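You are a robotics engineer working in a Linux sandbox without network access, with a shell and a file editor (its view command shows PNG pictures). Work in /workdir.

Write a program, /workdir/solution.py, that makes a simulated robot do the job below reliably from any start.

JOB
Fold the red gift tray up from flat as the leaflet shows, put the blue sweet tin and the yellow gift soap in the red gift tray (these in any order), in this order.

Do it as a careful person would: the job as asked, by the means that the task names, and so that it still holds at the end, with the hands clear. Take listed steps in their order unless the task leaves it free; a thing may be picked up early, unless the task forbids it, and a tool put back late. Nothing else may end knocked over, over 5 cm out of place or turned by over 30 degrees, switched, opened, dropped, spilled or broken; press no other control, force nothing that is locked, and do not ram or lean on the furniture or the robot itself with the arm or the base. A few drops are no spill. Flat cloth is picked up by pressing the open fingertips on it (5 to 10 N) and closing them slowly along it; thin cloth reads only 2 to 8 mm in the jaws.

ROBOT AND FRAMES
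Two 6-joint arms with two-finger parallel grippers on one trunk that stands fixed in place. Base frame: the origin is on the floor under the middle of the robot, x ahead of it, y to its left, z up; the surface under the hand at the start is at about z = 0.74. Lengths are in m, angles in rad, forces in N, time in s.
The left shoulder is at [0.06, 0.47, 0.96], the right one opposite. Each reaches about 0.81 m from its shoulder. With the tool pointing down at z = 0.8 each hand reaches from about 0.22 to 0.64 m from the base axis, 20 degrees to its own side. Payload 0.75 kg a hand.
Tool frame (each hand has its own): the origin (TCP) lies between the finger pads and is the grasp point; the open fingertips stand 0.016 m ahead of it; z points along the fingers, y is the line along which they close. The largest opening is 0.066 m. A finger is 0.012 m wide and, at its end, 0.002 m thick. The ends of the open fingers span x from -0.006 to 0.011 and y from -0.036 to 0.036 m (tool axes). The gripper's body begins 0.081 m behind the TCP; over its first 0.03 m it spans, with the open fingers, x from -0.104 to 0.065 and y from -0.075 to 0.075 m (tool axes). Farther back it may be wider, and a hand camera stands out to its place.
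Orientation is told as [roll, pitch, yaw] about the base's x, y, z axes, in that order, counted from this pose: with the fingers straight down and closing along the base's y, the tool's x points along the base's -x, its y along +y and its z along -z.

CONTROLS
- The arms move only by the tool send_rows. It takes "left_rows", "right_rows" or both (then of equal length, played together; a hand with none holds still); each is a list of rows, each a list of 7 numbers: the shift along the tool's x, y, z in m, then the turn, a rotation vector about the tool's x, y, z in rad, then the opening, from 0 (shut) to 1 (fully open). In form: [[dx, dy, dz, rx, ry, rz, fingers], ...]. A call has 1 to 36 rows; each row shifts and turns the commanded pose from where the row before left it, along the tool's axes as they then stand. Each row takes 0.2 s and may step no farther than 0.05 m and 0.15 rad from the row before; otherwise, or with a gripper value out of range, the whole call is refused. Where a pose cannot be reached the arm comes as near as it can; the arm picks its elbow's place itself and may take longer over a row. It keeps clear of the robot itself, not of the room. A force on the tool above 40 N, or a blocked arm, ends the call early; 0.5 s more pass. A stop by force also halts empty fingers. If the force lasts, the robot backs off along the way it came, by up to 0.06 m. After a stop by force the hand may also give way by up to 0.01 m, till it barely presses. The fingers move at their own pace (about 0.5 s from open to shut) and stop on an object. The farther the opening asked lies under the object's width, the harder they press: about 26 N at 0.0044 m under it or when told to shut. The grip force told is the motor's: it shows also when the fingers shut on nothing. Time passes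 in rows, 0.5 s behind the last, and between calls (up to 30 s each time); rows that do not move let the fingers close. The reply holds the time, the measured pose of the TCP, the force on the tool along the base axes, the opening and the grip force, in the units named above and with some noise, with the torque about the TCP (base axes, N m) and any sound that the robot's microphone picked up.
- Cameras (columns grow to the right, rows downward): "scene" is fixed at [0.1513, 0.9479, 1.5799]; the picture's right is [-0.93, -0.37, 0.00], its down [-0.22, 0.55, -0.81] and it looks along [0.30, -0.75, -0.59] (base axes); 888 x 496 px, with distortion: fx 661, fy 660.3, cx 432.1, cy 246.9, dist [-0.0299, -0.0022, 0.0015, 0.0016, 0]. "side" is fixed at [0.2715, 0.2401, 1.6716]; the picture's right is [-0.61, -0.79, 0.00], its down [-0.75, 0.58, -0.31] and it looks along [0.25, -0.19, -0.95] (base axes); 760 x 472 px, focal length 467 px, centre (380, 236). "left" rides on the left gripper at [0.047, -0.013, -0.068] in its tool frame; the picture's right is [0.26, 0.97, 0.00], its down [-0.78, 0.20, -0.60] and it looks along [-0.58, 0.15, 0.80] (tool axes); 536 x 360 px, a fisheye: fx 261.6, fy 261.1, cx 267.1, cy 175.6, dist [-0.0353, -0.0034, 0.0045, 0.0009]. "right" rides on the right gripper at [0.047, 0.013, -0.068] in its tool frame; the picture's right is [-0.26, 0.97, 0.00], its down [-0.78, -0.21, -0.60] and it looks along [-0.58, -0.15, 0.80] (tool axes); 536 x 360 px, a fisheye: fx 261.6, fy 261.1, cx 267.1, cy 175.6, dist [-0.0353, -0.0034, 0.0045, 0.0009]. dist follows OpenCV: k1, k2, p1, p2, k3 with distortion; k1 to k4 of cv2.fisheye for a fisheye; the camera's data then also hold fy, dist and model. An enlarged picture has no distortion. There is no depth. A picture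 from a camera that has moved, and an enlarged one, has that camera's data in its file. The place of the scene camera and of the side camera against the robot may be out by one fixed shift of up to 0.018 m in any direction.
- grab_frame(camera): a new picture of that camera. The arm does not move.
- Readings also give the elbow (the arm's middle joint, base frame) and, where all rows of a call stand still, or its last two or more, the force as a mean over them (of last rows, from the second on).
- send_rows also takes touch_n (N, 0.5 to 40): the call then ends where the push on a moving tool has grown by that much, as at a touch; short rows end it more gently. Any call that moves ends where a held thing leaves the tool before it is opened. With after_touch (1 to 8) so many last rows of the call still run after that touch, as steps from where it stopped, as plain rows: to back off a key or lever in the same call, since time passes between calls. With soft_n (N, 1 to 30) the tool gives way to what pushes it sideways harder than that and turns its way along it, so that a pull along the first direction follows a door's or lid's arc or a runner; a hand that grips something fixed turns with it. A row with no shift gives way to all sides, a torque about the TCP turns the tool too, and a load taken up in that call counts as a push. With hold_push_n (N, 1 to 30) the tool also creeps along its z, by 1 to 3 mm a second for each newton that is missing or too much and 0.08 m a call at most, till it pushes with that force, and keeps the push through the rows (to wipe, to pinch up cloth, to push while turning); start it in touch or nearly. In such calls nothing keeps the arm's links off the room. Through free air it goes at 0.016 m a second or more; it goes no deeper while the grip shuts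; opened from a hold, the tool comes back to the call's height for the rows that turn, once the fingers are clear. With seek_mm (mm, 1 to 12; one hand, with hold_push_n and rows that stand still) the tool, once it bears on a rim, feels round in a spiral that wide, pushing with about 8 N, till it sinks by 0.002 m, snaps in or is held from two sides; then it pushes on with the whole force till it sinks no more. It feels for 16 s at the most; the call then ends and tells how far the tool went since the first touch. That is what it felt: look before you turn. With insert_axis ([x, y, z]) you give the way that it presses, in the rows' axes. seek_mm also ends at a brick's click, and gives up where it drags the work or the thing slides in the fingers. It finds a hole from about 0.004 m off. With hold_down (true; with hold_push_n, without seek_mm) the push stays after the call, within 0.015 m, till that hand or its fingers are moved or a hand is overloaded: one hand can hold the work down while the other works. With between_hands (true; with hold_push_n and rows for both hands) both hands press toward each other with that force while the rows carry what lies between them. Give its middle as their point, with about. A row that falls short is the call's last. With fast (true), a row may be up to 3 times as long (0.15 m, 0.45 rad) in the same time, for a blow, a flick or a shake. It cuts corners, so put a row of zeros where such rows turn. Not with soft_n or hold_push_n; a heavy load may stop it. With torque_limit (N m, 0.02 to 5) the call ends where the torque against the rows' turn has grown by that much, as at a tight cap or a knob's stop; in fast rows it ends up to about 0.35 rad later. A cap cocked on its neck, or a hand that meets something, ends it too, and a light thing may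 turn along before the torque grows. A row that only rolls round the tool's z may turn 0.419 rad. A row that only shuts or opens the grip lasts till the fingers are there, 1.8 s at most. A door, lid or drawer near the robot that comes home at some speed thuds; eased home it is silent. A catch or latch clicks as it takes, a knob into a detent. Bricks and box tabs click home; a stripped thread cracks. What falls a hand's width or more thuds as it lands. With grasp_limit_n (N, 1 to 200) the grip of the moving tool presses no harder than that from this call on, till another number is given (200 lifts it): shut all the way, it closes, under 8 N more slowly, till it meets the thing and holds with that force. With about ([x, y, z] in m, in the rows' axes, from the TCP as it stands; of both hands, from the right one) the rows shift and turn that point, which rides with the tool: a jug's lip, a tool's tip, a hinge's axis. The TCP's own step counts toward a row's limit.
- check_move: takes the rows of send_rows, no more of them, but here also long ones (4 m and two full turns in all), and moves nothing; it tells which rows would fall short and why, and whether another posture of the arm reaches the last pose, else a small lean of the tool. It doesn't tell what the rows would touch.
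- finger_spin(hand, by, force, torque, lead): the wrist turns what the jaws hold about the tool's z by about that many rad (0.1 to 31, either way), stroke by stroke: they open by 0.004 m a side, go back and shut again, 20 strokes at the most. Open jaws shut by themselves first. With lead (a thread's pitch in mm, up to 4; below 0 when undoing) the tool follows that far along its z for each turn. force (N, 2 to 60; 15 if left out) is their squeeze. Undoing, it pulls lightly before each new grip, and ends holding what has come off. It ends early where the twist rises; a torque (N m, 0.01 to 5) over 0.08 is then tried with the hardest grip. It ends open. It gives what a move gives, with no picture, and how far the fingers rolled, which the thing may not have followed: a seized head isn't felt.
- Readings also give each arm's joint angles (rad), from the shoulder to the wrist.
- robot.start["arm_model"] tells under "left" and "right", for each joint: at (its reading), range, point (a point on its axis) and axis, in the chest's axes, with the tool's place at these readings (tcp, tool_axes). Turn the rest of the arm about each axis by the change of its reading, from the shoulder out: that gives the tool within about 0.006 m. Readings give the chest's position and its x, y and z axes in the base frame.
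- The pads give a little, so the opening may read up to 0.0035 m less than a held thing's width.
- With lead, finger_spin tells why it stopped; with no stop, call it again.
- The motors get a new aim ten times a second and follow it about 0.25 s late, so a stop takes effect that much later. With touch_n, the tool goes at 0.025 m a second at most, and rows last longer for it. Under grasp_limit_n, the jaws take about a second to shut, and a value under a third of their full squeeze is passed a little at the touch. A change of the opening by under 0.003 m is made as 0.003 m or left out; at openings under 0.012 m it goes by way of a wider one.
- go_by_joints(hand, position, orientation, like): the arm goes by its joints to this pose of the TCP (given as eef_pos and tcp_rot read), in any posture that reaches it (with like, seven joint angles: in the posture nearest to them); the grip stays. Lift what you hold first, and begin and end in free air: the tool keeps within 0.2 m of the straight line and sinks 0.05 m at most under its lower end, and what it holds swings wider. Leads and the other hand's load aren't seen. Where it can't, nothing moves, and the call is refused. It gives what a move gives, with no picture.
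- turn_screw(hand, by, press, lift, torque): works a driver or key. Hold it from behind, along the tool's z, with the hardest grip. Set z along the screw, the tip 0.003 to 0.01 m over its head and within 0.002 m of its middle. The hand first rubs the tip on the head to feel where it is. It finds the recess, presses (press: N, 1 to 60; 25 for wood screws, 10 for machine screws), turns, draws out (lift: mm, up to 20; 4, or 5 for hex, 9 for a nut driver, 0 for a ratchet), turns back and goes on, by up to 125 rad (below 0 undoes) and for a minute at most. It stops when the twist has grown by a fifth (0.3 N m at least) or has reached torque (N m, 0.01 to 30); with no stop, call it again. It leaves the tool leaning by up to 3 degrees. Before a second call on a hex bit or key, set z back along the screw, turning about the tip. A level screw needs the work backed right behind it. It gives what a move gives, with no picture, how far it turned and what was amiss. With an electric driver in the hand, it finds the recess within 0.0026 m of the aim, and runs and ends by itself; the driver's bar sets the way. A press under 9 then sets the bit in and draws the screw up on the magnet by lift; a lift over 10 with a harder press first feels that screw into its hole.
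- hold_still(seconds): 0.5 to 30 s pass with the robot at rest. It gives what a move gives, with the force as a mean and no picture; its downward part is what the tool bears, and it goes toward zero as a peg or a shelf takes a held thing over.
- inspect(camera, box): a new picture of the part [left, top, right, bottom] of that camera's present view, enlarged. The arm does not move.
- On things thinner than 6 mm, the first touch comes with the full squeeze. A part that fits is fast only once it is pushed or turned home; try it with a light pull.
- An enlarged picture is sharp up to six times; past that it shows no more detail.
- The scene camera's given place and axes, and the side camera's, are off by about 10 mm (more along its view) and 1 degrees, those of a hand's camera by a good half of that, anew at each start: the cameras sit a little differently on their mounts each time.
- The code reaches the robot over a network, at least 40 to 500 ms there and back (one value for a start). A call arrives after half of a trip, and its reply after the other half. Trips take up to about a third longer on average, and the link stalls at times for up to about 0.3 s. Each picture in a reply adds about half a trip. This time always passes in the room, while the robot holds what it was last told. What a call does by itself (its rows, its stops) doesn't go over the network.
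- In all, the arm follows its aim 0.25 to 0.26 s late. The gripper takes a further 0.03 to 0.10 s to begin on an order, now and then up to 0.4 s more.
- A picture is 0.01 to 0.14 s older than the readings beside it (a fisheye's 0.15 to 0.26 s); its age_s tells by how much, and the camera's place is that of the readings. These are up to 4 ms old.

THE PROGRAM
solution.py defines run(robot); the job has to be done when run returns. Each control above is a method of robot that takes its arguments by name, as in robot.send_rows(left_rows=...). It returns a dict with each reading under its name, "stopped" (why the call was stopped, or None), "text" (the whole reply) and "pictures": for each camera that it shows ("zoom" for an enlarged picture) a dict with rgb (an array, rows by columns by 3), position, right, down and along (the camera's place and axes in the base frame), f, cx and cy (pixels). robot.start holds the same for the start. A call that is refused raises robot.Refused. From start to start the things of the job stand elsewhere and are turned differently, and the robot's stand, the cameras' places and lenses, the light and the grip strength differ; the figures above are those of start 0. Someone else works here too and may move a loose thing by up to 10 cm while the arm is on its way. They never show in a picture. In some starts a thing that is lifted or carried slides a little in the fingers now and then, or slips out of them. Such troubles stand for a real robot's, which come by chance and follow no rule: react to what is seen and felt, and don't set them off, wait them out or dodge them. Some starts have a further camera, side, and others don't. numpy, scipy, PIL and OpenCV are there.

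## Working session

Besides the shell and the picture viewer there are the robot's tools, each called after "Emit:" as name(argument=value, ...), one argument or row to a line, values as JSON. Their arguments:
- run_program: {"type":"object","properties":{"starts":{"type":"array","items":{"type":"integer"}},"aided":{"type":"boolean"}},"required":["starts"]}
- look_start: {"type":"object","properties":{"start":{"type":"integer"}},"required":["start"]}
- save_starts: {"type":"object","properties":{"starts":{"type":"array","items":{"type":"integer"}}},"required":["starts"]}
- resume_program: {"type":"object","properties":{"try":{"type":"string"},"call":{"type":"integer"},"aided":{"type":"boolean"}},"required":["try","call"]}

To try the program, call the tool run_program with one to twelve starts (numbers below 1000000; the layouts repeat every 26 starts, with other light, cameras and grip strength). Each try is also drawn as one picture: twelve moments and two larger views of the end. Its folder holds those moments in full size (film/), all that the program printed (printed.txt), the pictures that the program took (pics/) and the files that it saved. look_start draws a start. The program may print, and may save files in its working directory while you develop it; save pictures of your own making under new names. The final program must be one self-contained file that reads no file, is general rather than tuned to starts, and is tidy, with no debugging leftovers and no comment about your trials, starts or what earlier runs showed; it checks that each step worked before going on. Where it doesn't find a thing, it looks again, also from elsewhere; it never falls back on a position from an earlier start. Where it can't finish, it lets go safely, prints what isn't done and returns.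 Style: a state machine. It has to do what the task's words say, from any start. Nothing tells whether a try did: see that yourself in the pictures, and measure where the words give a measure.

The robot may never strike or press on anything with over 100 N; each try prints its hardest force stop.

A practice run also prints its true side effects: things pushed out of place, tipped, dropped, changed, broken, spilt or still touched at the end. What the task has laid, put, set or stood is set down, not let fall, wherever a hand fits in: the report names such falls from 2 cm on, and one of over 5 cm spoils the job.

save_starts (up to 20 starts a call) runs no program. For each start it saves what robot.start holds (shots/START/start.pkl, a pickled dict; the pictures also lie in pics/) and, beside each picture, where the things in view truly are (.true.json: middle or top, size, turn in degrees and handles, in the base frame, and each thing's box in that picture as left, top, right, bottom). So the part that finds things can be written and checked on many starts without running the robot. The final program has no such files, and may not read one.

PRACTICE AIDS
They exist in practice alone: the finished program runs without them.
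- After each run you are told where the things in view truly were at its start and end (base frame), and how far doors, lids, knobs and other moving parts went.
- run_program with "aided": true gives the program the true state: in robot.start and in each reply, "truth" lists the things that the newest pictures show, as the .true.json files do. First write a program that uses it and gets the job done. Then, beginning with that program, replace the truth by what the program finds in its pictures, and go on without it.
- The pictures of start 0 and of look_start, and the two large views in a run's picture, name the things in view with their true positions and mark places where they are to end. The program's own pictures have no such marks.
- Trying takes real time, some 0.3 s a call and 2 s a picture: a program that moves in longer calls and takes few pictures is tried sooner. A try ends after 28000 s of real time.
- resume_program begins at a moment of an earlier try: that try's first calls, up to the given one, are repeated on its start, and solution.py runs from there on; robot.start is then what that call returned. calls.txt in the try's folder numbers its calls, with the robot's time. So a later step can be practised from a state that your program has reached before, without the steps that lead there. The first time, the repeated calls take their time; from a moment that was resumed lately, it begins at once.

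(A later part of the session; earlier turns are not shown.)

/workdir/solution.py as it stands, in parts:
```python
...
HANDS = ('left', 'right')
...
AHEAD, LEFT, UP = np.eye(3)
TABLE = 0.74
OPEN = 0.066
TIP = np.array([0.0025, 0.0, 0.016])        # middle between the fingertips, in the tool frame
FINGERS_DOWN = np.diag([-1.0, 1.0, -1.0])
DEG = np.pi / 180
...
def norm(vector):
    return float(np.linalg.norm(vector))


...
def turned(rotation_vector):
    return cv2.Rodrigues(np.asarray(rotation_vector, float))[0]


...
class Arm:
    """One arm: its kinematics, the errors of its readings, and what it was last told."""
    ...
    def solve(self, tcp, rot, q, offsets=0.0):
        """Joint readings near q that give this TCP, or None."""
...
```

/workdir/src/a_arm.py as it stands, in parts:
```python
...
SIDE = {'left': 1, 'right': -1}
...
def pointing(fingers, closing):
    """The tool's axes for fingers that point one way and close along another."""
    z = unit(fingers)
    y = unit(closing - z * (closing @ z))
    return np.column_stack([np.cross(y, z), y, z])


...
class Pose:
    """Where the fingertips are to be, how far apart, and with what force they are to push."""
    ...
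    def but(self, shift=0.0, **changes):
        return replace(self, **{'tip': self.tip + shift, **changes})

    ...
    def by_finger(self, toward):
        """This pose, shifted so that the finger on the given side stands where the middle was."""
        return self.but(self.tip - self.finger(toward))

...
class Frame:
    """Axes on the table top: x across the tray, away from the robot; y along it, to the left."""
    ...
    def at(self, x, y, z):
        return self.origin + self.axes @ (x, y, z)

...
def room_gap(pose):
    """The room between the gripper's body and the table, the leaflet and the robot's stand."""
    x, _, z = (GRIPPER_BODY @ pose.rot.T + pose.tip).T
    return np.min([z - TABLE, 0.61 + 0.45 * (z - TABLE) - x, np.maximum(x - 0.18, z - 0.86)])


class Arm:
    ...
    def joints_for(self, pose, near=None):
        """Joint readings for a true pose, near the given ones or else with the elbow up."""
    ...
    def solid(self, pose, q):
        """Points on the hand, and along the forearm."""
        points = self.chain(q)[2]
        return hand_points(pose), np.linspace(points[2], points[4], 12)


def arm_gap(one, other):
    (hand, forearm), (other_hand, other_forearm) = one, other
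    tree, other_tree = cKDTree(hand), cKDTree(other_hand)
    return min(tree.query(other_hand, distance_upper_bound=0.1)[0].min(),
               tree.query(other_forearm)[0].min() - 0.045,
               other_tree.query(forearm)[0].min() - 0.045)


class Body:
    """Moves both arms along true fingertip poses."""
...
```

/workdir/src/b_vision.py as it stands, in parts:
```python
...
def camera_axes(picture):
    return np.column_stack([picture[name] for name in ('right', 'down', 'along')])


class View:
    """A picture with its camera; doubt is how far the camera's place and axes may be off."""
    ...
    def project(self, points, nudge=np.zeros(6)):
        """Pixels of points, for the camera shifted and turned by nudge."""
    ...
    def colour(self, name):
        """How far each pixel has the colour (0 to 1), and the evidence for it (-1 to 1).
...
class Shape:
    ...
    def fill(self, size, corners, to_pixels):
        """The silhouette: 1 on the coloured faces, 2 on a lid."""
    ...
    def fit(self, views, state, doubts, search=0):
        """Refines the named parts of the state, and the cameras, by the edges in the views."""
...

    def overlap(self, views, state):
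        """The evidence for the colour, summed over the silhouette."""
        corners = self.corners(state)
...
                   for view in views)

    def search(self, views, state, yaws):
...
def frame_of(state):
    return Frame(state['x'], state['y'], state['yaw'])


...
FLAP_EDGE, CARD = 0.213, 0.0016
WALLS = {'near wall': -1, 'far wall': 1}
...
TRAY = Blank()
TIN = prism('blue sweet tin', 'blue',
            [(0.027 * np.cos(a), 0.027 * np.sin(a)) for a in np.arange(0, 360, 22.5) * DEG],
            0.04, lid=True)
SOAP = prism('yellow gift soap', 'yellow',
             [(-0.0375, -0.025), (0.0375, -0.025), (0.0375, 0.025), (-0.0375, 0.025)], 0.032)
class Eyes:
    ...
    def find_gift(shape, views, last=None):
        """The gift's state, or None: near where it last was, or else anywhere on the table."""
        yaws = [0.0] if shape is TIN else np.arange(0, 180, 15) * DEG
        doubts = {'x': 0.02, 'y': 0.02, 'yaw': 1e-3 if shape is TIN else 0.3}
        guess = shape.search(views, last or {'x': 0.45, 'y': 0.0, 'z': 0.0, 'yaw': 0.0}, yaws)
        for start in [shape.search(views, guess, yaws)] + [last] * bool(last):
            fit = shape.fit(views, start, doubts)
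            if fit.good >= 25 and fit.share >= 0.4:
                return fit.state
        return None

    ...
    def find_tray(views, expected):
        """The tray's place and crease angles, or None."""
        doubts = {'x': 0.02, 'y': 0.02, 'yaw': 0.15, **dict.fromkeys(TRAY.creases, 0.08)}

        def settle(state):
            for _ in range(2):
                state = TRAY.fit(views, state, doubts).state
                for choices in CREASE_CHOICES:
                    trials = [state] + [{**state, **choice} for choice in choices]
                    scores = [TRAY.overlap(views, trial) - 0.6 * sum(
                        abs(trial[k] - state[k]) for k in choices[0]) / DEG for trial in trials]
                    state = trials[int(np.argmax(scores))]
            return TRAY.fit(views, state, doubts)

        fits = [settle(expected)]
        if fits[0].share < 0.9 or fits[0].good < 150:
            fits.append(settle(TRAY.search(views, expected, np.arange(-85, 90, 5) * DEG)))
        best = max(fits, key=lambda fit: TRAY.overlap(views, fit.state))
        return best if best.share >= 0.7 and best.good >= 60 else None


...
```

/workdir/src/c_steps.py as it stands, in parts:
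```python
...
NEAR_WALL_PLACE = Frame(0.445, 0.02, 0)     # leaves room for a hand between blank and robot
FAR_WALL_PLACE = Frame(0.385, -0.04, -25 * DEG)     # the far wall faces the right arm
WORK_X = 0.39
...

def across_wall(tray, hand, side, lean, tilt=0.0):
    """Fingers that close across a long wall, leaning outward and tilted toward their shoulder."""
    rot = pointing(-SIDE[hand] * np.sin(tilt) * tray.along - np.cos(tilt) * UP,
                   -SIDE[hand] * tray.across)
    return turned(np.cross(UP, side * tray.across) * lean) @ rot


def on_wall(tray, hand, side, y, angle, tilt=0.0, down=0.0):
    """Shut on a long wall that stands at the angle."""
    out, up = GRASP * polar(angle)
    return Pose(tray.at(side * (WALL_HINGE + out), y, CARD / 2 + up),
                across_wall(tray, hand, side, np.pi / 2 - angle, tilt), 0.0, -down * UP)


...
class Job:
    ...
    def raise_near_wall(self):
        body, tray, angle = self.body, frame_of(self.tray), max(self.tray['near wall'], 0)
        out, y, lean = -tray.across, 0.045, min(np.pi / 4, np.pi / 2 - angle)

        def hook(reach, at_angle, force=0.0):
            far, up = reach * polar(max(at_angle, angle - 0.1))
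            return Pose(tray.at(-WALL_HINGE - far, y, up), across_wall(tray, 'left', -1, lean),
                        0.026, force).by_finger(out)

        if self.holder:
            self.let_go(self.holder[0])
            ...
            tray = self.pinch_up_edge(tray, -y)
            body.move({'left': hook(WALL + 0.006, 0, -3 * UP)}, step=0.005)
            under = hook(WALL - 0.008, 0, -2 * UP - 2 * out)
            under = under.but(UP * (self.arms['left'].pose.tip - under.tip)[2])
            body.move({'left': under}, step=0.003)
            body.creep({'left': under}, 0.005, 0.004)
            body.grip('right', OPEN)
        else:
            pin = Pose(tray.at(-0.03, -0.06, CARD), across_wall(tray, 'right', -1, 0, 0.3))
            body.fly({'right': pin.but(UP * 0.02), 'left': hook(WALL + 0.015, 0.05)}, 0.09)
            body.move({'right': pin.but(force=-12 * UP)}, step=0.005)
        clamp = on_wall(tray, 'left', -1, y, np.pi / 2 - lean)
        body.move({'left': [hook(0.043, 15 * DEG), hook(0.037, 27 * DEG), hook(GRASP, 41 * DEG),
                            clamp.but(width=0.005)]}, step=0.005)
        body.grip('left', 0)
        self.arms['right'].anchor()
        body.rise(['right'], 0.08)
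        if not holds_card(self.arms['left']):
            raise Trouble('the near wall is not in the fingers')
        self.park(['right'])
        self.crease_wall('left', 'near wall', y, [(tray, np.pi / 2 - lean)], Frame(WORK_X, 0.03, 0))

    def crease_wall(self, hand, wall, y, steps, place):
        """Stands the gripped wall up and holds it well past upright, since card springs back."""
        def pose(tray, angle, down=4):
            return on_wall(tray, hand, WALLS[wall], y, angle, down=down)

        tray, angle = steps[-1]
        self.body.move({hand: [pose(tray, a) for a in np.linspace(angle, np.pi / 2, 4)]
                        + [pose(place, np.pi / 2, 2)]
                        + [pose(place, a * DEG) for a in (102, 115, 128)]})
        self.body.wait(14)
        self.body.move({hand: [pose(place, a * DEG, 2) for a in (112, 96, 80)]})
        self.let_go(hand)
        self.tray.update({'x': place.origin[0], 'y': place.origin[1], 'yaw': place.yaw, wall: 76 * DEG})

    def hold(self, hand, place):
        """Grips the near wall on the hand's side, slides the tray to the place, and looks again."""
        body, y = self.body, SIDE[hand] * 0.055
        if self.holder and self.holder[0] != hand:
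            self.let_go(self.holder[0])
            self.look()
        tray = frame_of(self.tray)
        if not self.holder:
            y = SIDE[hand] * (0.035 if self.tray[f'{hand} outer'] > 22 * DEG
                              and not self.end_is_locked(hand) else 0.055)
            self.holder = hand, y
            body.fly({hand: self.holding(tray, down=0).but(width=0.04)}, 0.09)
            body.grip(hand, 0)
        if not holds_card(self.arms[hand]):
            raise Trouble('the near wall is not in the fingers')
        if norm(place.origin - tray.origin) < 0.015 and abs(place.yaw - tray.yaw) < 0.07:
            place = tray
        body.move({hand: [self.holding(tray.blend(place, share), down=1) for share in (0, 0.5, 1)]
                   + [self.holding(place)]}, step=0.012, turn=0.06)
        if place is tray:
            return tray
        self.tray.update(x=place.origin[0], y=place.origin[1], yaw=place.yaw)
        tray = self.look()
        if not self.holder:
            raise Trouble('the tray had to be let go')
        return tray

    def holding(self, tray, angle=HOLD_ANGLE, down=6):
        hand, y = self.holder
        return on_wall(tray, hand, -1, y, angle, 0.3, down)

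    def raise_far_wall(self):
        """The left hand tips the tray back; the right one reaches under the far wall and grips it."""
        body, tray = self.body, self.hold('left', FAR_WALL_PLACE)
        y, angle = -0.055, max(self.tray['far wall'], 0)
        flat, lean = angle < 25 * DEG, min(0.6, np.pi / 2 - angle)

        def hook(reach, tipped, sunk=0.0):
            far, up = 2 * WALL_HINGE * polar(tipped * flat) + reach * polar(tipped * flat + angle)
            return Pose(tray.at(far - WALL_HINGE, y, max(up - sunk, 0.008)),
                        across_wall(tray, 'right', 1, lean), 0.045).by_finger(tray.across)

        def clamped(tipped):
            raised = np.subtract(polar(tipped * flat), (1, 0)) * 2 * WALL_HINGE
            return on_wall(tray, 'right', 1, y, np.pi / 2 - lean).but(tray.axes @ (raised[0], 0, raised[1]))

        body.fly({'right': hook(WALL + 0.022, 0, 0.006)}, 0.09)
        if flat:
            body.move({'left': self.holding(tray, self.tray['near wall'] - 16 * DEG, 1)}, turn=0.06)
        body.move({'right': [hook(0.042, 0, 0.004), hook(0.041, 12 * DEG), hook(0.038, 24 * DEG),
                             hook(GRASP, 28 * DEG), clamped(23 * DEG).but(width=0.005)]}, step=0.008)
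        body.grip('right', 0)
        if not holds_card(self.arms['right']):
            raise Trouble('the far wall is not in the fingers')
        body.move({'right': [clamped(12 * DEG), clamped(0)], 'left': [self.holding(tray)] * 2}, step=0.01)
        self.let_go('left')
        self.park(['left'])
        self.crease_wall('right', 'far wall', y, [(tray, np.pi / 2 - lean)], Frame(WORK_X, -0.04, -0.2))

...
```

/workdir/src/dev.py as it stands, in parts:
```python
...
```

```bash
        hand = self.pick_up(gift)
        fit = self.eyes.find_tray([self.eyes.view(c) for c in ('scene', OTHER[hand])], self.tray)
        if not fit:
            raise Trouble('the tray is not to be seen')
        self.tray, tray = fit.state, frame_of(fit.state)
        taken = [tray.local(frame_of(state).origin)[1] for key, state in self.gifts.items()
                 if key != name and self.in_tray(state)]
        side = -np.sign(taken[0]) if taken else SIDE[hand]
        self.carry(hand, gift, tray.at(0, side * 0.044, CARD), tray.across, 0.085)


def in_the_way(gift):
    x, y = gift['x'], abs(gift['y'])
    return not (y > 0.30 and x > 0.46 or x > 0.63 or y > 0.43)


E
cat > b2_cal.py <<'E'
# --------------------------------------------------------------------------------- calibration

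ARM_DOUBT = np.repeat([0.04, 0.04, 0.005, 0.005, 0.008], 3)     # as Arm.errors
CAMERA_NOISE = np.repeat([0.0008, 0.002], 3)                    # of one sighting: m, rad


def camera_change(before, after):
    return np.r_[after[0] - before[0], cv2.Rodrigues(after[1] @ before[1].T)[0].ravel()]


def fit_arms(arms, sightings, tray):
    """Each arm's errors and the blank's place that explain where the cameras saw it from."""
    middle = frame_of(tray).origin
    doubts = np.r_[ARM_DOUBT, ARM_DOUBT, 0.02, 0.02, 0.03]
    weights = [np.linalg.cholesky(np.linalg.inv(
        0.3 * np.linalg.inv(fit.certainty) + np.diag((CAMERA_NOISE / 2) ** 2))).T
        for _, _, _, fit in sightings]

    def unpack(values):
        values = values * doubts
        return {'left': values[:15], 'right': values[15:30]}, values[30:]

    def misses(values):
        errors, (x, y, yaw) = unpack(values)
        back, result = turned(-yaw * UP), []
        for (hand, q, view, fit), weight in zip(sightings, weights):
            place, axes = arms[hand].true_camera(q, errors[hand])
            seen = middle + back @ (place - middle - (x, y, 0)), back @ axes
            result.append(weight @ (camera_change((view.place, view.axes), seen) - fit.nudges[0]))
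        return np.concatenate(result + [values])

    solution = least_squares(misses, np.zeros(len(doubts)), loss='soft_l1', f_scale=2.5, max_nfev=25)
    errors, (x, y, yaw) = unpack(solution.x)
    tray = {**tray, 'x': tray['x'] + x, 'y': tray['y'] + y, 'yaw': tray['yaw'] + yaw}
    return errors, tray, np.sqrt(np.mean(solution.fun ** 2))


E
cat > d_run.py <<'E'
def run(robot):
    Job(robot).run()
E
cat > dev.py <<'E'


# ======== development harness ========
import pickle, builtins, io, os, traceback, time
np.set_printoptions(precision=3, suppress=True, linewidth=200)
_log=open('log.txt','w'); DEV={'n':0,'truth':[],'S':{},'t':0,'pic':0}
def print(*a): builtins.print(*a,file=_log,flush=True)
_call=Body.call
def call(self,control,**k):
    r=_call(self,control,**k); DEV['n']+=1; DEV['t']=r.get('time_s',DEV['t'])
    if 'left_eef_pos' in r: DEV['last']={a:v for a,v in r.items() if a not in('pictures','truth')}
    if r.get('truth'): DEV['truth']=list({x['name']:x for x in DEV['truth']+r['truth']}.values())
    STD=('time_s','left_','right_','left joints allow','right joints allow','chest ','stops so far')
    ex=[l for l in r['text'].split('\n') if l and not l.startswith(STD)]
    if ex and control!='grab_frame': print('   EXTRA',DEV['n'],[('LOST' if 'held thing' in x and 'click' not in x else x[:150]) for x in ex])
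    return r
Body.call=call
def true_tray():
    t=[x for x in DEV['truth'] if x['name']=='red gift tray']
    if not t: return None
    t=t[0]; a=np.radians(t['yaw']); fl=np.sin(a)<0; S=dict(x=t['centre'][0],y=t['centre'][1],z=t['centre'][2]-0.741,yaw=a%np.pi-np.pi/2,tilt=t['tilt'])
    for x in DEV['truth']:
        if 'now' in x and 'tray' in x['name']:
            mp={'left':'left' if fl else 'right','right':'right' if fl else 'left','front':'near wall' if fl else 'far wall','back':'far wall' if fl else 'near wall'}
            w=[mp.get(k,k) for k in x['name'].split()[3:] if k!='wall']
            S[f'{w[1]} {w[0]} ear' if w[-1]=='ear' else ' '.join(w)]=x['now']*DEG
    return S
AB={'near wall':'N','far wall':'F','near wall left ear':'LN','far wall left ear':'LF','near wall right ear':'RN','far wall right ear':'RF',**{f'{h} {p}':h[0].upper()+p[0] for h in HANDS for p in('outer','top','inner')}}
def brief(S): return f"({S['x']*1000:.0f},{S['y']*1000:.0f},{S['yaw']/DEG:.0f}"+(f" z{S['z']*1000:.0f}/{S['tilt']}" if S.get('tilt',0)>0 or S['z']>0.0015 else '')+') '+' '.join(f'{a}{S[k]/DEG:.0f}' for k,a in AB.items() if abs(S.get(k,0))>2.5*DEG)
def tag(): return f"[{DEV['n']} {DEV['t']:.0f}s]"
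_move=Body.move; _grip=Body.grip
def trace(self,hands,what):
    f=sys._getframe(2)
    while f.f_code.co_name in('fly','creep','rise','park','let_go','<lambda>'): what=f.f_code.co_name; f=f.f_back
    S=true_tray(); T=frame_of(S or DEV['job'].tray); v=lambda x,k=1000:','.join(f'{c*k:.0f}' for c in x)
    o=f"  .{DEV['n']} {f.f_code.co_name}:{f.f_lineno} {what} {brief(S) if S else ''}"
    for h in hands:
        a=self.arms[h]; o+=f" |{h[0]} {v(T.local(a.pose.tip))} e{v((a.pose.tip-a.goal.tip)@T.axes)} F{v(DEV['last'][h+'_contact_force']@T.axes,1)} w{a.width*1000:.1f}"
    s={h:a.solid(a.pose,a.q) for h,a in self.arms.items()}; g=arm_gap(s['left'],s['right'])
    print(o+(f' GAP{g*1000:.0f}' if g<0.015 else ''))
import sys
def move(self,paths,*a,**k):
    try: _move(self,paths,*a,**k)
    finally: trace(self,list(paths),'')
def grip(self,hand,*a,**k):
    r=_grip(self,hand,*a,**k); trace(self,[hand],'grip'); return r
Body.move=move; Body.grip=grip
_ft=Eyes.find_tray
def find_tray(views,expected):
    t=time.process_time(); f=_ft(views,expected); S=true_tray(); DEV['pic']+=1
    print(tag(),'SEEN',f'{brief(f.state)} g{f.good} {f.share:.2f}' if f else None,' TRUE',brief(S) if S else '')
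    pickle.dump(([({**v.lens,'rgb':cv2.imencode('.png',v.lens['rgb'])[1]},v.place,v.axes,v.doubt) for v in views],expected,f and f.state,S,DEV['truth']),open(f"look{DEV['n']:04d}.pkl",'wb'))
    return f
Eyes.find_tray=staticmethod(find_tray)
_fg=Eyes.find_gift
def find_gift(shape,views,last=None):
    s=_fg(shape,views,last); t=[x for x in DEV['truth'] if x['name']==shape.name]
    e=np.array([s['x'],s['y']])-t[0]['centre'][:2] if s and t else None
    if sys._getframe(1).f_code.co_name!='look' or (e is not None and norm(e)>0.012) or not s: print('   gift',shape.colour,s and (round(s['x'],3),round(s['y'],3)),'err',e is not None and (e*1000).round())
    return s
Eyes.find_gift=staticmethod(find_gift)
_fa=fit_arms
def fit_arms(arms,sightings,tray):
    e,t,m=_fa(arms,sightings,tray); print('CAL',len(sightings),f'misfit {m:.2f}',*[f"{h[0]} {(e[h][:6]/DEG).round(1)} {(e[h][6:12]*1000).round()}" for h in HANDS]); return e,t,m
class _P(pickle.Pickler):
    def persistent_id(self,o):
        if o is DEV['robot']: return 'robot'
        if isinstance(o,type) and o.__name__ in('Job','Body','Arm','Eyes','Pose','Frame'): return o.__name__
class _U(pickle.Unpickler):
    def persistent_load(self,k): return DEV['robot'] if k=='robot' else globals()[k]
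class _Stop(Exception): pass
_step=Job.step
def step(self):
    b=io.BytesIO(); _P(b).dump((self,DEV['truth'],DEV.get('last'))); DEV['S'][DEV['n']]=b.getvalue(); pickle.dump(DEV['S'],open('states.pkl','wb'))
    if self.state[0]!='survey': print(tag(),'STATE',*self.state)
    if STOP(self): raise _Stop
    _step(self)
Job.step=step
def run(robot):
    DEV['robot']=robot
    try:
        if RESUME:
            DEV['S']={k:v for k,v in pickle.load(open(f'/workdir/runs/{RESUME[0]}/states.pkl','rb')).items() if k<=RESUME[1]}; DEV['n']=RESUME[1]
            job,DEV['truth'],DEV['last']=_U(io.BytesIO(DEV['S'][RESUME[1]])).load(); job.tries[job.state]-=1
        else:
            pickle.dump(robot.start,open('start.pkl','wb')); DEV['truth']=robot.start.get('truth',[]); job=Job(robot)
        DEV['job']=job; job.run()
    except _Stop: print('stopped')
    except Exception: print(traceback.format_exc()[-900:])
    S=true_tray(); print(tag(),'END',brief(S) if S else '')
RESUME=None; STOP=lambda job:False
E
cat > build.sh <<'E'
#!/bin/bash
# usage: build.sh final | build.sh 'python lines for the dev harness'
cd /workdir/src
if [ "$1" = final ]; then cat a_arm.py b_vision.py b2_cal.py c_steps.py d_run.py > ../solution.py
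else cat a_arm.py b_vision.py b2_cal.py c_steps.py d_run.py dev.py > ../solution.py; echo "$1" >> ../solution.py; fi
python -m py_compile ../solution.py && rm -rf ../__pycache__
E
chmod +x build.sh; ./build.sh ""; ls /workdir/runs/051_start0/pics | head; head -5 /workdir/runs/052_start0/calls.txt | cut -c1-200
```

```text
0: -1 -0 36 0.37; 1: -1 4 77 0.79; 2: -2 0 30 0.35; 3: -3 -1 32 0.48; 4: 1 5 46 0.53; 5: 4 3 76 0.67; 6: 0 4 72 0.57; 7: 3 -4 59 0.68; 8: 6 -2 75 0.70; 9: -0 7 94 0.72; 10: 2 5 79 0.81; 11: -1 5 54 0.63; 12: 4 6 94 0.81; 13: -0 6 84 0.74; 14: 68 10 0 0.00; 15: 1 2 75 0.76; 16: 1 4 69 0.69; 17: 2 0 32 0.27; 18: 3 1 38 0.47; 19: -2 4 90 0.80; 20: -0 -1 75 0.64; 21: -0 1 43 0.83; 22: -174 -359 0 0.00; 23: -0 4 59 0.68; 24: 6 -3 23 0.24; 25: -0 8 78 0.76; 
000_left.json
000_left.png
000_right.json
000_right.png
000_scene.json
000_scene.png
000_side.json
000_side.png
1 4.1 s send_rows
2 4.2 s inspect
3 4.3 s inspect
4 6.6 s send_rows
5 6.7 s grab_frame
```

```bash
cd /workdir/src && python - <<'E'
s=open('b_vision.py').read()
s=s.replace('''    def overlap(self, views, state):
        """The evidence for the colour, summed over the silhouette."""
        corners = self.corners(state)
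        return sum(view.colour(self.colour)[1][self.fill(view.size, corners, view.project) == 1].sum()
                   for view in views)
''','''    def covered(self, views, state):
        """For each view, the evidence for the colour on the pixels of the silhouette."""
        corners = self.corners(state)
        return [view.colour(self.colour)[1][self.fill(view.size, corners, view.project) == 1]
                for view in views]

    def overlap(self, views, state):
        return sum(evidence.sum() for evidence in self.covered(views, state))
''')
s=s.replace('''            if fit.good >= 25 and fit.share >= 0.4:
''','''            if fit.good >= 18 and any(evidence.sum() > 0.25 * len(evidence) + 20
                                      for evidence in shape.covered(views, fit.state)):
''')
open('b_vision.py','w').write(s)
E
cat > mock.py <<'E'
"""kinematic stand-in with flat-shaded pictures. usage: mock.py LAYOUT"""
import sys,os,pickle,json,glob,numpy as np,cv2
os.makedirs('/tmp/mock',exist_ok=True); os.chdir('/tmp/mock')
G={'__name__':'sol'}; exec(compile(open('/workdir/solution.py').read(),'solution.py','exec'),G); globals().update({k:v for k,v in G.items() if k not in('print','__name__')})
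L=int(sys.argv[1]); T={}
for f in glob.glob(f'/workdir/shots/{L}/pics/*.true.json'): T.update({x['name']:x for x in json.load(open(f))['things']})
stt=lambda n,d=0:dict(x=T[n]['centre'][0],y=T[n]['centre'][1],z=0,yaw=((T[n]['yaw']-d+90)%180-90)*DEG)
class Robot:
    class Refused(Exception): pass
    def __init__(s):
        s.start=pickle.load(open(f'/workdir/shots/{L}/start.pkl','rb')); s.r={k:v for k,v in s.start.items() if k not in('truth','pictures')}; s.r.update(text='',stopped=None); s.start.pop('truth',0)
        s.A={h:Arm(s.start,h) for h in HANDS}; s.cmd={h:s.A[h].read for h in HANDS}; s.tray={**stt('red gift tray',90),**dict.fromkeys(TRAY.creases,0.)}; s.g={x.name:stt(x.name) for x in (TIN,SOAP)}; s.held={}
    def send_rows(s,**k):
        s.r=dict(s.r)
        for h in HANDS:
            if h+'_rows' not in k: continue
            a=s.A[h]; p,R=s.cmd[h]; assert 0<len(k[h+'_rows'])<=36
            for r in k[h+'_rows']:
                assert norm(r[:3])<=0.05 and norm(r[3:6])<=0.15
                p=p+R@r[:3]; R=R@turned(r[3:6]); q=a.solve(p,R,a.q)
                if q is None: G['print']('mock: row short',h,p)
                else: a.q=q
            s.cmd[h]=p,R; w=r[6]*OPEN; p=p+UP*max(0,TABLE-min((p+R@(TIP+[0,y*w/2,0]))[2] for y in (1,-1))); tip=p+R@TIP
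            if abs(w-0.035)<1e-6 and h not in s.held:
                for n,g in s.g.items():
                    if norm(frame_of(g).origin-tip)<0.03: s.held[h]=n
            if h in s.held:
                s.g[s.held[h]].update(x=tip[0],y=tip[1],yaw=np.arctan2(R[1,0],R[0,0]))
                if w>0.06: del s.held[h]
            a.read=p,R; s.r[h+'_eef_pos']=list(p); s.r[h+'_tcp_rot']=list(Rotation.from_matrix(R@FINGERS_DOWN).as_euler('xyz')); s.r[h+'_joint angles']=list(np.insert(a.q,2,0)); s.r[h+'_gripper_width']=0.051 if h in s.held else max(w,0.0013)
        s.r['time_s']+=0.6+0.2*len(next(v for n,v in k.items() if 'rows' in n)); return s.r
    def hold_still(s,seconds): s.r['time_s']+=seconds; return s.r
    def grab_frame(s,camera):
        P=dict(s.start['pictures'][camera]); job=DEV['job']
        if camera in HANDS:
            a=s.A[camera]; p,R=a.read; P['position']=p+R@a.camera_place; P['right'],P['down'],P['along']=(R@a.camera_axes).T
        if job.tries[('drag_blank',)] or job.tray['near wall']>0.5: s.tray=dict(job.tray)
        v=View(P,P['position'],camera_axes(P),None); im=np.full((v.size[1]*2,v.size[0]*2,3),225,np.uint8)
        for sh,S,c in ((TRAY,s.tray,(200,50,50)),(TIN,s.g[TIN.name],(20,60,150)),(SOAP,s.g[SOAP.name],(220,190,70))): im[sh.fill(im.shape[1::-1],sh.corners(S),lambda x:v.project(x)*2+0.5)>0]=c
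        P['rgb']=cv2.resize(im,v.size,interpolation=cv2.INTER_AREA); return {'pictures':{camera:P},'text':'','stopped':None}
G['run'](Robot())
E
./build.sh ""; time python mock.py 0; grep -v '^  \.' /tmp/mock/log.txt | cut -c1-200 | head -70; grep GAP /tmp/mock/log.txt | cut -c1-200 | head
```

```text
[0 0s] STATE calibrate
CAL 20 misfit 0.35 l [-0.  0.  0. -0. -0. -0.] [-0. -0.  0. -0. -0. -0.] r [-0.  0.  0. -0.  0. -0.] [ 0.  0.  0. -0. -0. -0.]
[48 91s] SEEN (483,43,-28)  g622 1.00  TRUE 
[48 91s] STATE set_aside yellow gift soap
   gift yellow (np.float64(0.566), np.float64(-0.242)) err False
   gift yellow (np.float64(0.567), np.float64(-0.242)) err False
[66 114s] SEEN (483,43,-28)  g622 1.00  TRUE 
[66 114s] STATE drag_blank
[75 134s] SEEN (445,20,-0)  g634 1.00  TRUE 
[75 134s] STATE raise_near_wall
raise_near_wall: the left hand finds no way to [0.323 0.065 0.764]
[88 149s] SEEN (445,20,-0) Rt-3 g634 1.00  TRUE 
[88 149s] STATE raise_near_wall
raise_near_wall: the left hand finds no way to [0.323 0.065 0.764]
[101 164s] SEEN (444,20,-0) Ro3 Rt-4 g636 1.00  TRUE 
[101 164s] STATE raise_near_wall
raise_near_wall: the left hand finds no way to [0.323 0.065 0.764]
[114 178s] SEEN (444,20,-0) Lo3 Lt-3 Ro4 Rt-6 Ri-3 g639 1.00  TRUE 
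[114 178s] STATE raise_near_wall
raise_near_wall: the left hand finds no way to [0.323 0.065 0.764]
[127 193s] SEEN (444,20,-0) Lo3 Lt-4 Li-3 Ro5 Rt-7 Ri-3 g635 1.00  TRUE 
[127 193s] STATE raise_near_wall
raise_near_wall: the left hand finds no way to [0.322 0.065 0.764]
[140 208s] SEEN (444,20,-0) Lo4 Lt-5 Li-4 Ro6 Rt-7 Ri-4 g634 1.00  TRUE 
[140 208s] STATE raise_near_wall
raise_near_wall: the left hand finds no way to [0.322 0.065 0.764]
[153 223s] SEEN (444,20,-0) N3 Lo5 Lt-6 Li-4 Ro6 Rt-9 Ri-4 g637 0.99  TRUE 
[153 223s] STATE raise_near_wall
raise_near_wall: the left hand finds no way to [0.322 0.065 0.764]
[166 238s] SEEN (443,20,-0) N3 Lo5 Lt-6 Li-5 Ro7 Rt-9 Ri-5 g637 1.00  TRUE 
[166 238s] STATE raise_near_wall
raise_near_wall: the left hand finds no way to [0.322 0.065 0.764]
[179 252s] SEEN (443,20,-0) N3 Lo6 Lt-7 Li-5 Ro8 Rt-10 Ri-6 g635 1.00  TRUE 
[179 252s] STATE raise_near_wall
raise_near_wall: the left hand finds no way to [0.321 0.066 0.764]
[192 267s] SEEN (443,20,-0) N3 Lo7 Lt-7 Li-6 Ro8 Rt-11 Ri-6 g639 1.00  TRUE 
[192 267s] STATE raise_near_wall
raise_near_wall: the left hand finds no way to [0.321 0.066 0.764]
[205 282s] SEEN (443,20,-0) N4 Lo7 Lt-8 Li-6 Ro9 Rt-12 Ri-6 g636 1.00  TRUE 
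Gave up at "raise_near_wall". Not done: raise_near_wall, raise_far_wall, fold_ear right near wall, fold_ear right far wall, fold_ear left near wall, fold_ear left far wall, raise_end left, roll_end le
[215 297s] END 
real	0m42.439s
user	0m41.371s
sys	0m0.262s
```

```bash
cd /workdir/src && cat > k1.py <<'E'
import pickle,builtins
exec(''.join(open(f).read() for f in('a_arm.py','b_vision.py','b2_cal.py','c_steps.py')))
np.set_printoptions(precision=2,suppress=True,linewidth=200)
class R: start=pickle.load(open('/workdir/shots/0/start.pkl','rb'))
B=Body(R); A=B.arms
def fl(p,f): return p.but(rot=p.rot@np.diag([f,f,1.]))
def gap(pl,pr):
    ql,qr=A['left'].joints_for(pl),A['right'].joints_for(pr)
    if ql is None or qr is None: return np.nan
    return arm_gap(A['left'].solid(pl,ql),A['right'].solid(pr,qr))*1000
if __name__=='__main__':
  T=NEAR_WALL_PLACE; out=-T.across
  for f in (1,-1):
    print('left flip',f,[A['left'].joints_for(fl(on_wall(t,'left',-1,0.045,a*DEG),f)) for t,a in((T,45),(T,90),(Frame(.39,.03,0),128))])
    print('right flip',f,[A['right'].joints_for(fl(Pose(T.at(-0.123,-0.045,0),across_wall(T,'right',-1,l),OPEN).by_finger(out),f)) for l in(0.12,-0.1)])
  for fL in (1,-1):
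   for fR in (1,-1):
    for yl,yr in ((0.045,-0.045),(0.06,-0.06),(0.075,-0.075),(0.08,-0.05)):
      pr=[fl(Pose(T.at(-0.123,yr,0),across_wall(T,'right',-1,l),OPEN).by_finger(out),fR) for l in(0.12,-0.1)]
      pl=[fl(Pose(T.at(-0.131,yl,0.015),across_wall(T,'left',-1,np.pi/4),0.026).by_finger(out),fL),fl(on_wall(T,'left',-1,yl,45*DEG),fL)]
      print(fL,fR,yl,yr,np.array([gap(a,b) for a in pl for b in pr]).round())
E
python k1.py
```

```text
left flip 1 [None, array([0.91, 0.77, 1.33, 0.  , 1.04, 2.48]), array([0.77, 1.07, 0.92, 0.44, 1.66, 2.26])]
right flip 1 [array([ 1.02,  0.84,  1.29, -0.13,  0.96,  2.66]), array([0.95, 0.94, 1.11, 0.09, 1.15, 2.48])]
left flip -1 [array([ 1.23,  0.72,  1.74, -1.2 ,  0.8 ,  0.6 ]), array([ 0.91,  0.78,  1.31, -0.  ,  1.05, -0.66]), array([ 0.77,  1.08,  0.88,  0.45,  1.67, -0.87])]
right flip -1 [array([ 1.03,  0.85,  1.26, -0.13,  0.97, -0.47]), array([ 0.96,  0.96,  1.07,  0.09,  1.17, -0.65])]
1 1 0.045 -0.045 [nan nan nan nan]
1 1 0.06 -0.06 [nan nan nan nan]
1 1 0.075 -0.075 [nan nan nan nan]
1 1 0.08 -0.05 [nan nan nan nan]
1 -1 0.045 -0.045 [nan nan nan nan]
1 -1 0.06 -0.06 [nan nan nan nan]
1 -1 0.075 -0.075 [nan nan nan nan]
1 -1 0.08 -0.05 [nan nan nan nan]
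-1 1 0.045 -0.045 [ 1. 17.  1.  2.]
-1 1 0.06 -0.06 [ 1. 20.  1.  2.]
-1 1 0.075 -0.075 [24. 31.  8. 22.]
-1 1 0.08 -0.05 [ 4. 20.  3.  4.]
-1 -1 0.045 -0.045 [ 3. 20.  2.  3.]
-1 -1 0.06 -0.06 [ 3. 20.  3.  3.]
-1 -1 0.075 -0.075 [19. 27.  7. 19.]
-1 -1 0.08 -0.05 [ 1. 20.  1.  1.]
```

```bash
cd /workdir/src && cat > k2.py <<'E'
from k1 import *
T=NEAR_WALL_PLACE; out=-T.across; a=A['left']
for y in (0.045,0.08):
 for z in (0,0.02,0.04,0.056,0.08):
  p=Pose(T.at(-0.131,y,0.015+z),across_wall(T,'left',-1,np.pi/4),0.026).by_finger(out); print(y,z,a.joints_for(p),a.joints_for(p,np.array([1.23,0.72,1.74,-1.2,0.8,0.6])))
E
python k2.py
```

```text
0.045 0 None None
0.045 0.02 None None
0.045 0.04 None None
0.045 0.056 None None
0.045 0.08 None None
0.08 0 None None
0.08 0.02 None None
0.08 0.04 None None
0.08 0.056 None None
0.08 0.08 None None
```

```bash
cd /workdir/src && python - <<'E'
s=open('c_steps.py').read()
s=s.replace('''def across_wall(tray, hand, side, lean, tilt=0.0):
    """Fingers that close across a long wall, leaning outward and tilted toward their shoulder."""
    rot = pointing(-SIDE[hand] * np.sin(tilt) * tray.along - np.cos(tilt) * UP,
                   -SIDE[hand] * tray.across)
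''','''def across_wall(tray, hand, side, lean, tilt=0.0, flip=1):
    """Fingers that close across a long wall, leaning outward and tilted toward their shoulder.

    The hand's camera is toward the middle of the tray; with flip = -1 it is toward its end.
    """
    rot = pointing(-SIDE[hand] * np.sin(tilt) * tray.along - np.cos(tilt) * UP,
                   -flip * SIDE[hand] * tray.across)
''')
s=s.replace("def on_wall(tray, hand, side, y, angle, tilt=0.0, down=0.0):","def on_wall(tray, hand, side, y, angle, tilt=0.0, flip=1, down=0.0):")
s=s.replace("across_wall(tray, hand, side, np.pi / 2 - angle, tilt), 0.0, -down * UP)","across_wall(tray, hand, side, np.pi / 2 - angle, tilt, flip), 0.0, -down * UP)")
s=s.replace("-tray.across, 0.045, min(np.pi / 4","-tray.across, 0.076, min(np.pi / 4")
s=s.replace("across_wall(tray, 'left', -1, lean),\n","across_wall(tray, 'left', -1, lean, flip=-1),\n")
s=s.replace("clamp = on_wall(tray, 'left', -1, y, np.pi / 2 - lean)","clamp = on_wall(tray, 'left', -1, y, np.pi / 2 - lean, flip=-1)")
s=s.replace("self.crease_wall('left', 'near wall', y, [(tray, np.pi / 2 - lean)], Frame(WORK_X, 0.03, 0))","self.crease_wall('left', 'near wall', y, -1, tray, np.pi / 2 - lean, Frame(WORK_X, 0.0, 0))")
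s=s.replace("self.crease_wall('right', 'far wall', y, [(tray, np.pi / 2 - lean)], Frame","self.crease_wall('right', 'far wall', y, 1, tray, np.pi / 2 - lean, Frame")
s=s.replace("def crease_wall(self, hand, wall, y, steps, place):","def crease_wall(self, hand, wall, y, flip, tray, angle, place):").replace("        tray, angle = steps[-1]\n","")
s=s.replace("on_wall(tray, hand, WALLS[wall], y, angle, down=down)","on_wall(tray, hand, WALLS[wall], y, angle, flip=flip, down=down)")
s=s.replace("return on_wall(tray, hand, -1, y, angle, 0.3, down)","return on_wall(tray, hand, -1, y, angle, 0.3, down=down)")
s=s.replace("tray.at(-0.03, -0.06, CARD)","tray.at(-0.03, -y, CARD)")
open('c_steps.py','w').write(s)
s=open('b_vision.py').read()
s=s.replace('''        doubts = {'x': 0.02, 'y': 0.02, 'yaw': 0.15, **dict.fromkeys(TRAY.creases, 0.08)}

        def settle(state):
            for _ in range(2):
                state = TRAY.fit(views, state, doubts).state
''','''        def refine(state):
            flat = [crease for crease in TRAY.creases if state[crease] < 9 * DEG]
            doubts = {crease: 0.01 if crease in flat or 'top' in crease else 0.1
                      for crease in TRAY.creases}
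            return TRAY.fit(views, {**state, **dict.fromkeys(flat, 0.0)},
                            {'x': 0.02, 'y': 0.02, 'yaw': 0.15, **doubts})

        def settle(state):
            for _ in range(2):
                state = refine(state).state
''').replace("            return TRAY.fit(views, state, doubts)\n","            return refine(state)\n")
open('b_vision.py','w').write(s)
s=open('dev.py').read()
s=s.replace("s and (round(s['x'],3),round(s['y'],3))","s and f\"{s['x']:.3f} {s['y']:.3f}\"")
open('dev.py','w').write(s)
E
./build.sh "Job.TRIES['raise_near_wall']=2"; time python mock.py 0; grep -v '^  \.' /tmp/mock/log.txt | cut -c1-200 | tail -n +7| head -70; grep GAP /tmp/mock/log.txt | cut -c1-200 | head
```

```text
[66 114s] SEEN (483,43,-28)  g620 1.00  TRUE 
[66 114s] STATE drag_blank
[75 134s] SEEN (445,20,-0)  g627 0.99  TRUE 
[75 134s] STATE raise_near_wall
[102 203s] SEEN (389,1,-0) N77 g718 0.98  TRUE 
[102 203s] STATE raise_far_wall
[107 214s] SEEN (385,-40,-25) N77 g465 0.99  TRUE 
raise_far_wall: the right hand cannot reach [ 0.438 -0.106  0.764]
[130 262s] SEEN (385,-40,-25) N77 g732 0.99  TRUE 
[130 262s] STATE raise_far_wall
raise_far_wall: the right hand cannot reach [ 0.438 -0.106  0.764]
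[156 320s] SEEN (384,-39,-25) N77 g736 1.00  TRUE 
[156 320s] STATE raise_far_wall
raise_far_wall: the right hand cannot reach [ 0.438 -0.106  0.764]
[182 377s] SEEN (384,-39,-25) N76 g730 0.99  TRUE 
[182 377s] STATE raise_far_wall
raise_far_wall: the right hand cannot reach [ 0.438 -0.106  0.764]
[208 434s] SEEN (383,-39,-25) N76 g733 0.99  TRUE 
[208 434s] STATE raise_far_wall
raise_far_wall: the right hand cannot reach [ 0.438 -0.106  0.764]
[234 492s] SEEN (383,-39,-25) N76 g732 1.00  TRUE 
[234 492s] STATE raise_far_wall
raise_far_wall: the right hand cannot reach [ 0.438 -0.106  0.764]
[260 549s] SEEN (382,-38,-25) N76 g733 1.00  TRUE 
Gave up at "raise_far_wall". Not done: raise_far_wall, fold_ear right near wall, fold_ear right far wall, fold_ear left near wall, fold_ear left far wall, raise_end left, roll_end left, raise_end righ
[270 564s] END 
real	0m39.499s
user	0m38.813s
sys	0m0.200s
```

```bash
cd /workdir/src && cat > k2.py <<'E'
from k1 import *
a=A['right']
for place in (FAR_WALL_PLACE,Frame(0.385,-0.06,-15*DEG),Frame(0.39,-0.05,-0*DEG)):
 for flip,tilt,y in ((1,0,-0.055),(-1,0,-0.055),(-1,0.2,-0.06),(-1,0,-0.075)):
  T=place; lean=0.6
  P=[Pose(T.at(0.145,y,0.008),across_wall(T,'right',1,lean,tilt,flip),0.045).by_finger(T.across)]+[on_wall(T,'right',1,y,x*DEG,tilt,flip) for x in (56,90,128)]
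  P.insert(1,P[1].but(UP*0.055-T.across*0.011)); h=on_wall(T,'left',-1,0.055,60*DEG,0.3)
  Q=[a.joints_for(p) for p in P]
  print(T.origin[:2],round(T.yaw/DEG),flip,tilt,y,[None if q is None else (round(float(q[2]),2),round(float(q[5]),1)) for q in Q],np.array([gap(h,p) for p in P[:4]]).round(),np.array([room_gap(p) for p in P+[h]]).round(3)*1000)
E
python k2.py
```

```text
[ 0.39 -0.04] -25 1 0 -0.055 [(0.61, 2.5), (0.96, 2.5), (0.91, 2.4), (1.37, 2.8), None] [286. 249. 256. 163.] [ 43. 108.  53. 103.  44.  47.]
[ 0.39 -0.04] -25 -1 0 -0.055 [None, (0.92, -0.6), (0.87, -0.7), (1.34, -0.4), (1.53, 0.5)] [ nan 246. 254. 160.] [ 41. 108.  53. 103.  44.  47.]
[ 0.39 -0.04] -25 -1 0.2 -0.06 [(0.99, -0.8), (1.23, -0.8), (1.19, -0.8), (1.59, -0.5), (1.76, 0.7)] [307. 260. 274. 189.] [ 46. 104.  49.  89.  40.  47.]
[ 0.39 -0.04] -25 -1 0 -0.075 [(0.77, -0.7), (1.06, -0.7), (1.01, -0.7), (1.45, -0.4), (1.63, 0.5)] [294. 257. 263. 172.] [ 50. 108.  53. 103.  44.  47.]
[ 0.39 -0.06] -15 1 0 -0.055 [None, (0.72, 2.4), (0.63, 2.4), (1.36, 2.6), None] [nan nan nan nan] [ 22.  99.  53. 103.  44.  23.]
[ 0.39 -0.06] -15 -1 0 -0.055 [None, (0.67, -0.7), None, (1.33, -0.6), (1.67, 0.4)] [nan nan nan nan] [ 21.  97.  53. 103.  44.  23.]
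[ 0.39 -0.06] -15 -1 0.2 -0.06 [(0.62, -0.9), (1.03, -0.9), (0.97, -0.9), (1.55, -0.7), (1.88, 0.7)] [nan nan nan nan] [ 28. 104.  49.  89.  40.  23.]
[ 0.39 -0.06] -15 -1 0 -0.075 [None, (0.84, -0.8), (0.77, -0.8), (1.43, -0.6), (1.76, 0.5)] [nan nan nan nan] [ 26. 103.  53. 103.  44.  23.]
[ 0.39 -0.05] 0 1 0 -0.055 [None, None, None, (1.13, 2.3), None] [nan nan nan nan] [ -0.  78.  42. 103.  44.   3.]
[ 0.39 -0.05] 0 -1 0 -0.055 [None, None, None, (1.1, -0.8), (1.68, 0.2)] [nan nan nan nan] [ -0.  78.  42. 103.  44.   3.]
[ 0.39 -0.05] 0 -1 0.2 -0.06 [None, None, None, (1.32, -1.0), (1.85, 0.6)] [nan nan nan nan] [-1. 77. 41. 89. 40.  3.]
[ 0.39 -0.05] 0 -1 0 -0.075 [None, None, None, (1.2, -0.9), (1.76, 0.3)] [nan nan nan nan] [ -0.  78.  42. 103.  44.   3.]
```

```bash
cd /workdir/src && python - <<'E'
s=open('c_steps.py').read()
s=s.replace("def hold(self, hand, place):","def hold(self, hand, place, flip=1):")
s=s.replace('''        body, y = self.body, SIDE[hand] * 0.055
        if self.holder and self.holder[0] != hand:''','''        body = self.body
        if self.holder and self.holder[:2] != (hand, flip):''')
s=s.replace("self.holder = hand, y\n","self.holder = hand, flip, y\n")
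s=s.replace('''        hand, y = self.holder
        return on_wall(tray, hand, -1, y, angle, 0.3, down=down)''','''        hand, flip, y = self.holder
        return on_wall(tray, hand, -1, y, angle, 0.3, flip, down)''')
s=s.replace("self.hold('left', FAR_WALL_PLACE)","self.hold('left', FAR_WALL_PLACE, -1)")
s=s.replace("y, angle = -0.055, max","y, tilt, angle = -0.06, 0.2, max")
s=s.replace("across_wall(tray, 'right', 1, lean), 0.045)","across_wall(tray, 'right', 1, lean, tilt, -1), 0.045)")
s=s.replace("on_wall(tray, 'right', 1, y, np.pi / 2 - lean).but","on_wall(tray, 'right', 1, y, np.pi / 2 - lean, tilt, -1).but")
s=s.replace("'far wall', y, 1, tray,","'far wall', y, tilt, tray,").replace("'near wall', y, -1, tray,","'near wall', y, 0, tray,")
s=s.replace("def crease_wall(self, hand, wall, y, flip, tray","def crease_wall(self, hand, wall, y, tilt, tray").replace("y, angle, flip=flip, down=down)","y, angle, tilt, -1, down)")
open('c_steps.py','w').write(s)
E
./build.sh "Job.TRIES['raise_far_wall']=2"; time python mock.py 0; grep -v '^  \.' /tmp/mock/log.txt | cut -c1-160 | tail -n +13| head -50; grep GAP /tmp/mock/log.txt | cut -c1-200 | head
```

```text
[107 210s] SEEN (385,-40,-25) N77 g465 0.99  TRUE 
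[126 258s] SEEN (390,-40,-11) N77 F76 g736 0.99  TRUE 
[126 258s] STATE fold_ear right near wall
[131 268s] SEEN (389,-40,-0) N78 F74 g520 0.98  TRUE 
[142 303s] SEEN (389,-40,-0) N78 F73 RN86 g529 0.99  TRUE 
[142 303s] STATE fold_ear right far wall
[154 338s] SEEN (389,-40,-0) N79 F72 RN86 RF88 g540 0.96  TRUE 
[154 338s] STATE fold_ear left near wall
[161 347s] SEEN (388,-40,-0) N81 F70 RN81 RF92 g915 0.97  TRUE 
[166 358s] SEEN (390,40,-0) N81 F69 LN14 RN82 RF93 g572 1.00  TRUE 
[177 394s] SEEN (389,41,-0) N81 F69 LN86 RN82 RF93 g571 1.00  TRUE 
[177 394s] STATE fold_ear left far wall
[189 428s] SEEN (389,41,-0) N81 F68 LN86 LF86 RN82 RF94 g594 1.00  TRUE 
[189 428s] STATE raise_end left
[192 430s] SEEN (390,21,-0) N81 F68 LN86 LF86 RN82 RF94 g595 1.00  TRUE 
[202 461s] SEEN (390,22,-0) N81 F67 LN86 LF86 RN82 RF94 Lo45 g703 0.99  TRUE 
[202 461s] STATE roll_end left
[220 503s] SEEN (390,23,-0) N81 F66 LN80 LF86 RN82 RF95 Lo83 Lt90 Li90 g603 0.99  TRUE 
[220 503s] STATE raise_end right
[227 513s] SEEN (389,23,0) N81 F65 LN79 LF88 RN82 RF95 Lo80 Lt90 Li90 g941 0.99  TRUE 
[232 522s] SEEN (390,-20,0) N81 F65 LN75 LF89 RN82 RF95 Lo78 Lt90 Li90 g657 1.00  TRUE 
[242 554s] SEEN (390,-20,0) N81 F64 LN74 LF89 RN82 RF95 Lo72 Lt90 Li90 Ro45 g669 0.99  TRUE 
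[242 554s] STATE roll_end left
[249 564s] SEEN (389,-20,0) N81 F63 LN74 LF90 RN82 RF95 Lo71 Lt90 Li90 Ro45 g951 0.99  TRUE 
[254 574s] SEEN (390,21,0) N81 F62 LN74 LF90 RN82 RF93 Lo72 Lt90 Li90 Ro45 g588 0.99  TRUE 
[270 605s] SEEN (390,21,0) N81 F61 LN74 LF90 RN82 RF94 Lo88 Lt90 Li90 Ro46 g593 0.99  TRUE 
[270 605s] STATE raise_far_wall
[277 615s] SEEN (390,22,0) N81 F61 LN74 LF90 RN81 RF92 Lo84 Lt90 Li90 Ro46 g929 0.99  TRUE 
[282 622s] SEEN (385,-40,-25) N81 F61 LN75 LF90 RN81 RF92 Lo81 Lt90 Li90 Ro46 g493 0.99  TRUE 
[300 665s] SEEN (390,-40,-11) N81 F76 LN74 LF83 RN81 RF92 Lo78 Lt90 Li90 Ro46 g784 0.99  TRUE 
[300 665s] STATE roll_end left
[305 675s] SEEN (390,21,0) N81 F75 LN75 LF77 RN81 RF91 Lo79 Lt90 Li90 Ro46 g602 0.98  TRUE 
[321 706s] SEEN (390,22,0) N81 F75 LN75 LF76 RN82 RF89 Lo84 Lt90 Li90 Ro47 g608 0.98  TRUE 
[321 706s] STATE roll_end right
[328 716s] SEEN (390,22,0) N81 F74 LN75 LF76 RN81 RF88 Lo83 Lt90 Li90 Ro47 g942 0.98  TRUE 
[333 726s] SEEN (390,-20,0) N81 F73 LN74 LF79 RN81 RF89 Lo79 Lt90 Li90 Ro47 g655 0.98  TRUE 
[350 765s] SEEN (390,-20,0) N81 F73 LN74 LF78 RN80 RF89 Lo73 Lt90 Li90 Ro85 Rt90 Ri90 g726 0.99  TRUE 
[350 765s] STATE roll_end left
[357 775s] SEEN (389,-20,0) N81 F71 LN74 LF80 RN80 RF89 Lo71 Lt90 Li90 Ro82 Rt90 Ri90 g1082 0.99  TRUE 
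[362 785s] SEEN (390,20,-0) N81 F71 LN74 LF79 RN73 RF86 Lo71 Lt90 Li90 Ro77 Rt90 Ri90 g715 0.99  TRUE 
[378 816s] SEEN (390,20,0) N81 F70 LN75 LF79 RN69 RF85 Lo82 Lt90 Li90 Ro73 Rt90 Ri90 g729 0.99  TRUE 
[378 816s] STATE roll_end right
[385 826s] SEEN (390,21,0) N81 F69 LN75 LF80 RN69 RF82 Lo80 Lt90 Li90 Ro70 Rt90 Ri90 g1043 0.99  TRUE 
[390 836s] SEEN (390,-20,0) N81 F69 LN74 LF78 RN69 RF80 Lo75 Lt90 Li90 Ro69 Rt90 Ri90 g698 0.99  TRUE 
[406 868s] SEEN (390,-20,0) N81 F68 LN73 LF77 RN69 RF80 Lo71 Lt90 Li90 Ro87 Rt90 Ri90 g647 0.99  TRUE 
[406 868s] STATE roll_end left
[413 878s] SEEN (390,-20,0) N81 F68 LN74 LF79 RN69 RF80 Lo69 Lt90 Li90 Ro82 Rt90 Ri90 g988 0.98  TRUE 
[418 887s] SEEN (390,21,-0) N81 F67 LN74 LF78 RN68 RF80 Lo69 Lt90 Li90 Ro76 Rt90 Ri90 g679 0.99  TRUE 
[434 919s] SEEN (390,21,0) N81 F66 LN74 LF77 RN67 RF80 Lo87 Lt90 Li90 Ro71 Rt90 Ri90 g703 0.99  TRUE 
[434 919s] STATE roll_end right
  .134 fold_ear:1231   |r -56,-72,31 e1,-0,1 F0,-0,0 w1.3 GAP14
  .169 fold_ear:1231   |l -56,72,31 e0,0,0 F0,0,0 w1.3 GAP14
real	1m37.772s
user	1m47.565s
sys	0m0.258s
```

```bash
cd /workdir/src && ./build.sh "STOP=lambda j:DEV['t']>800 or (j.state[0] not in('survey','drag_blank') and j.tries[j.state]>3)"
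```

```text
(no output)
```

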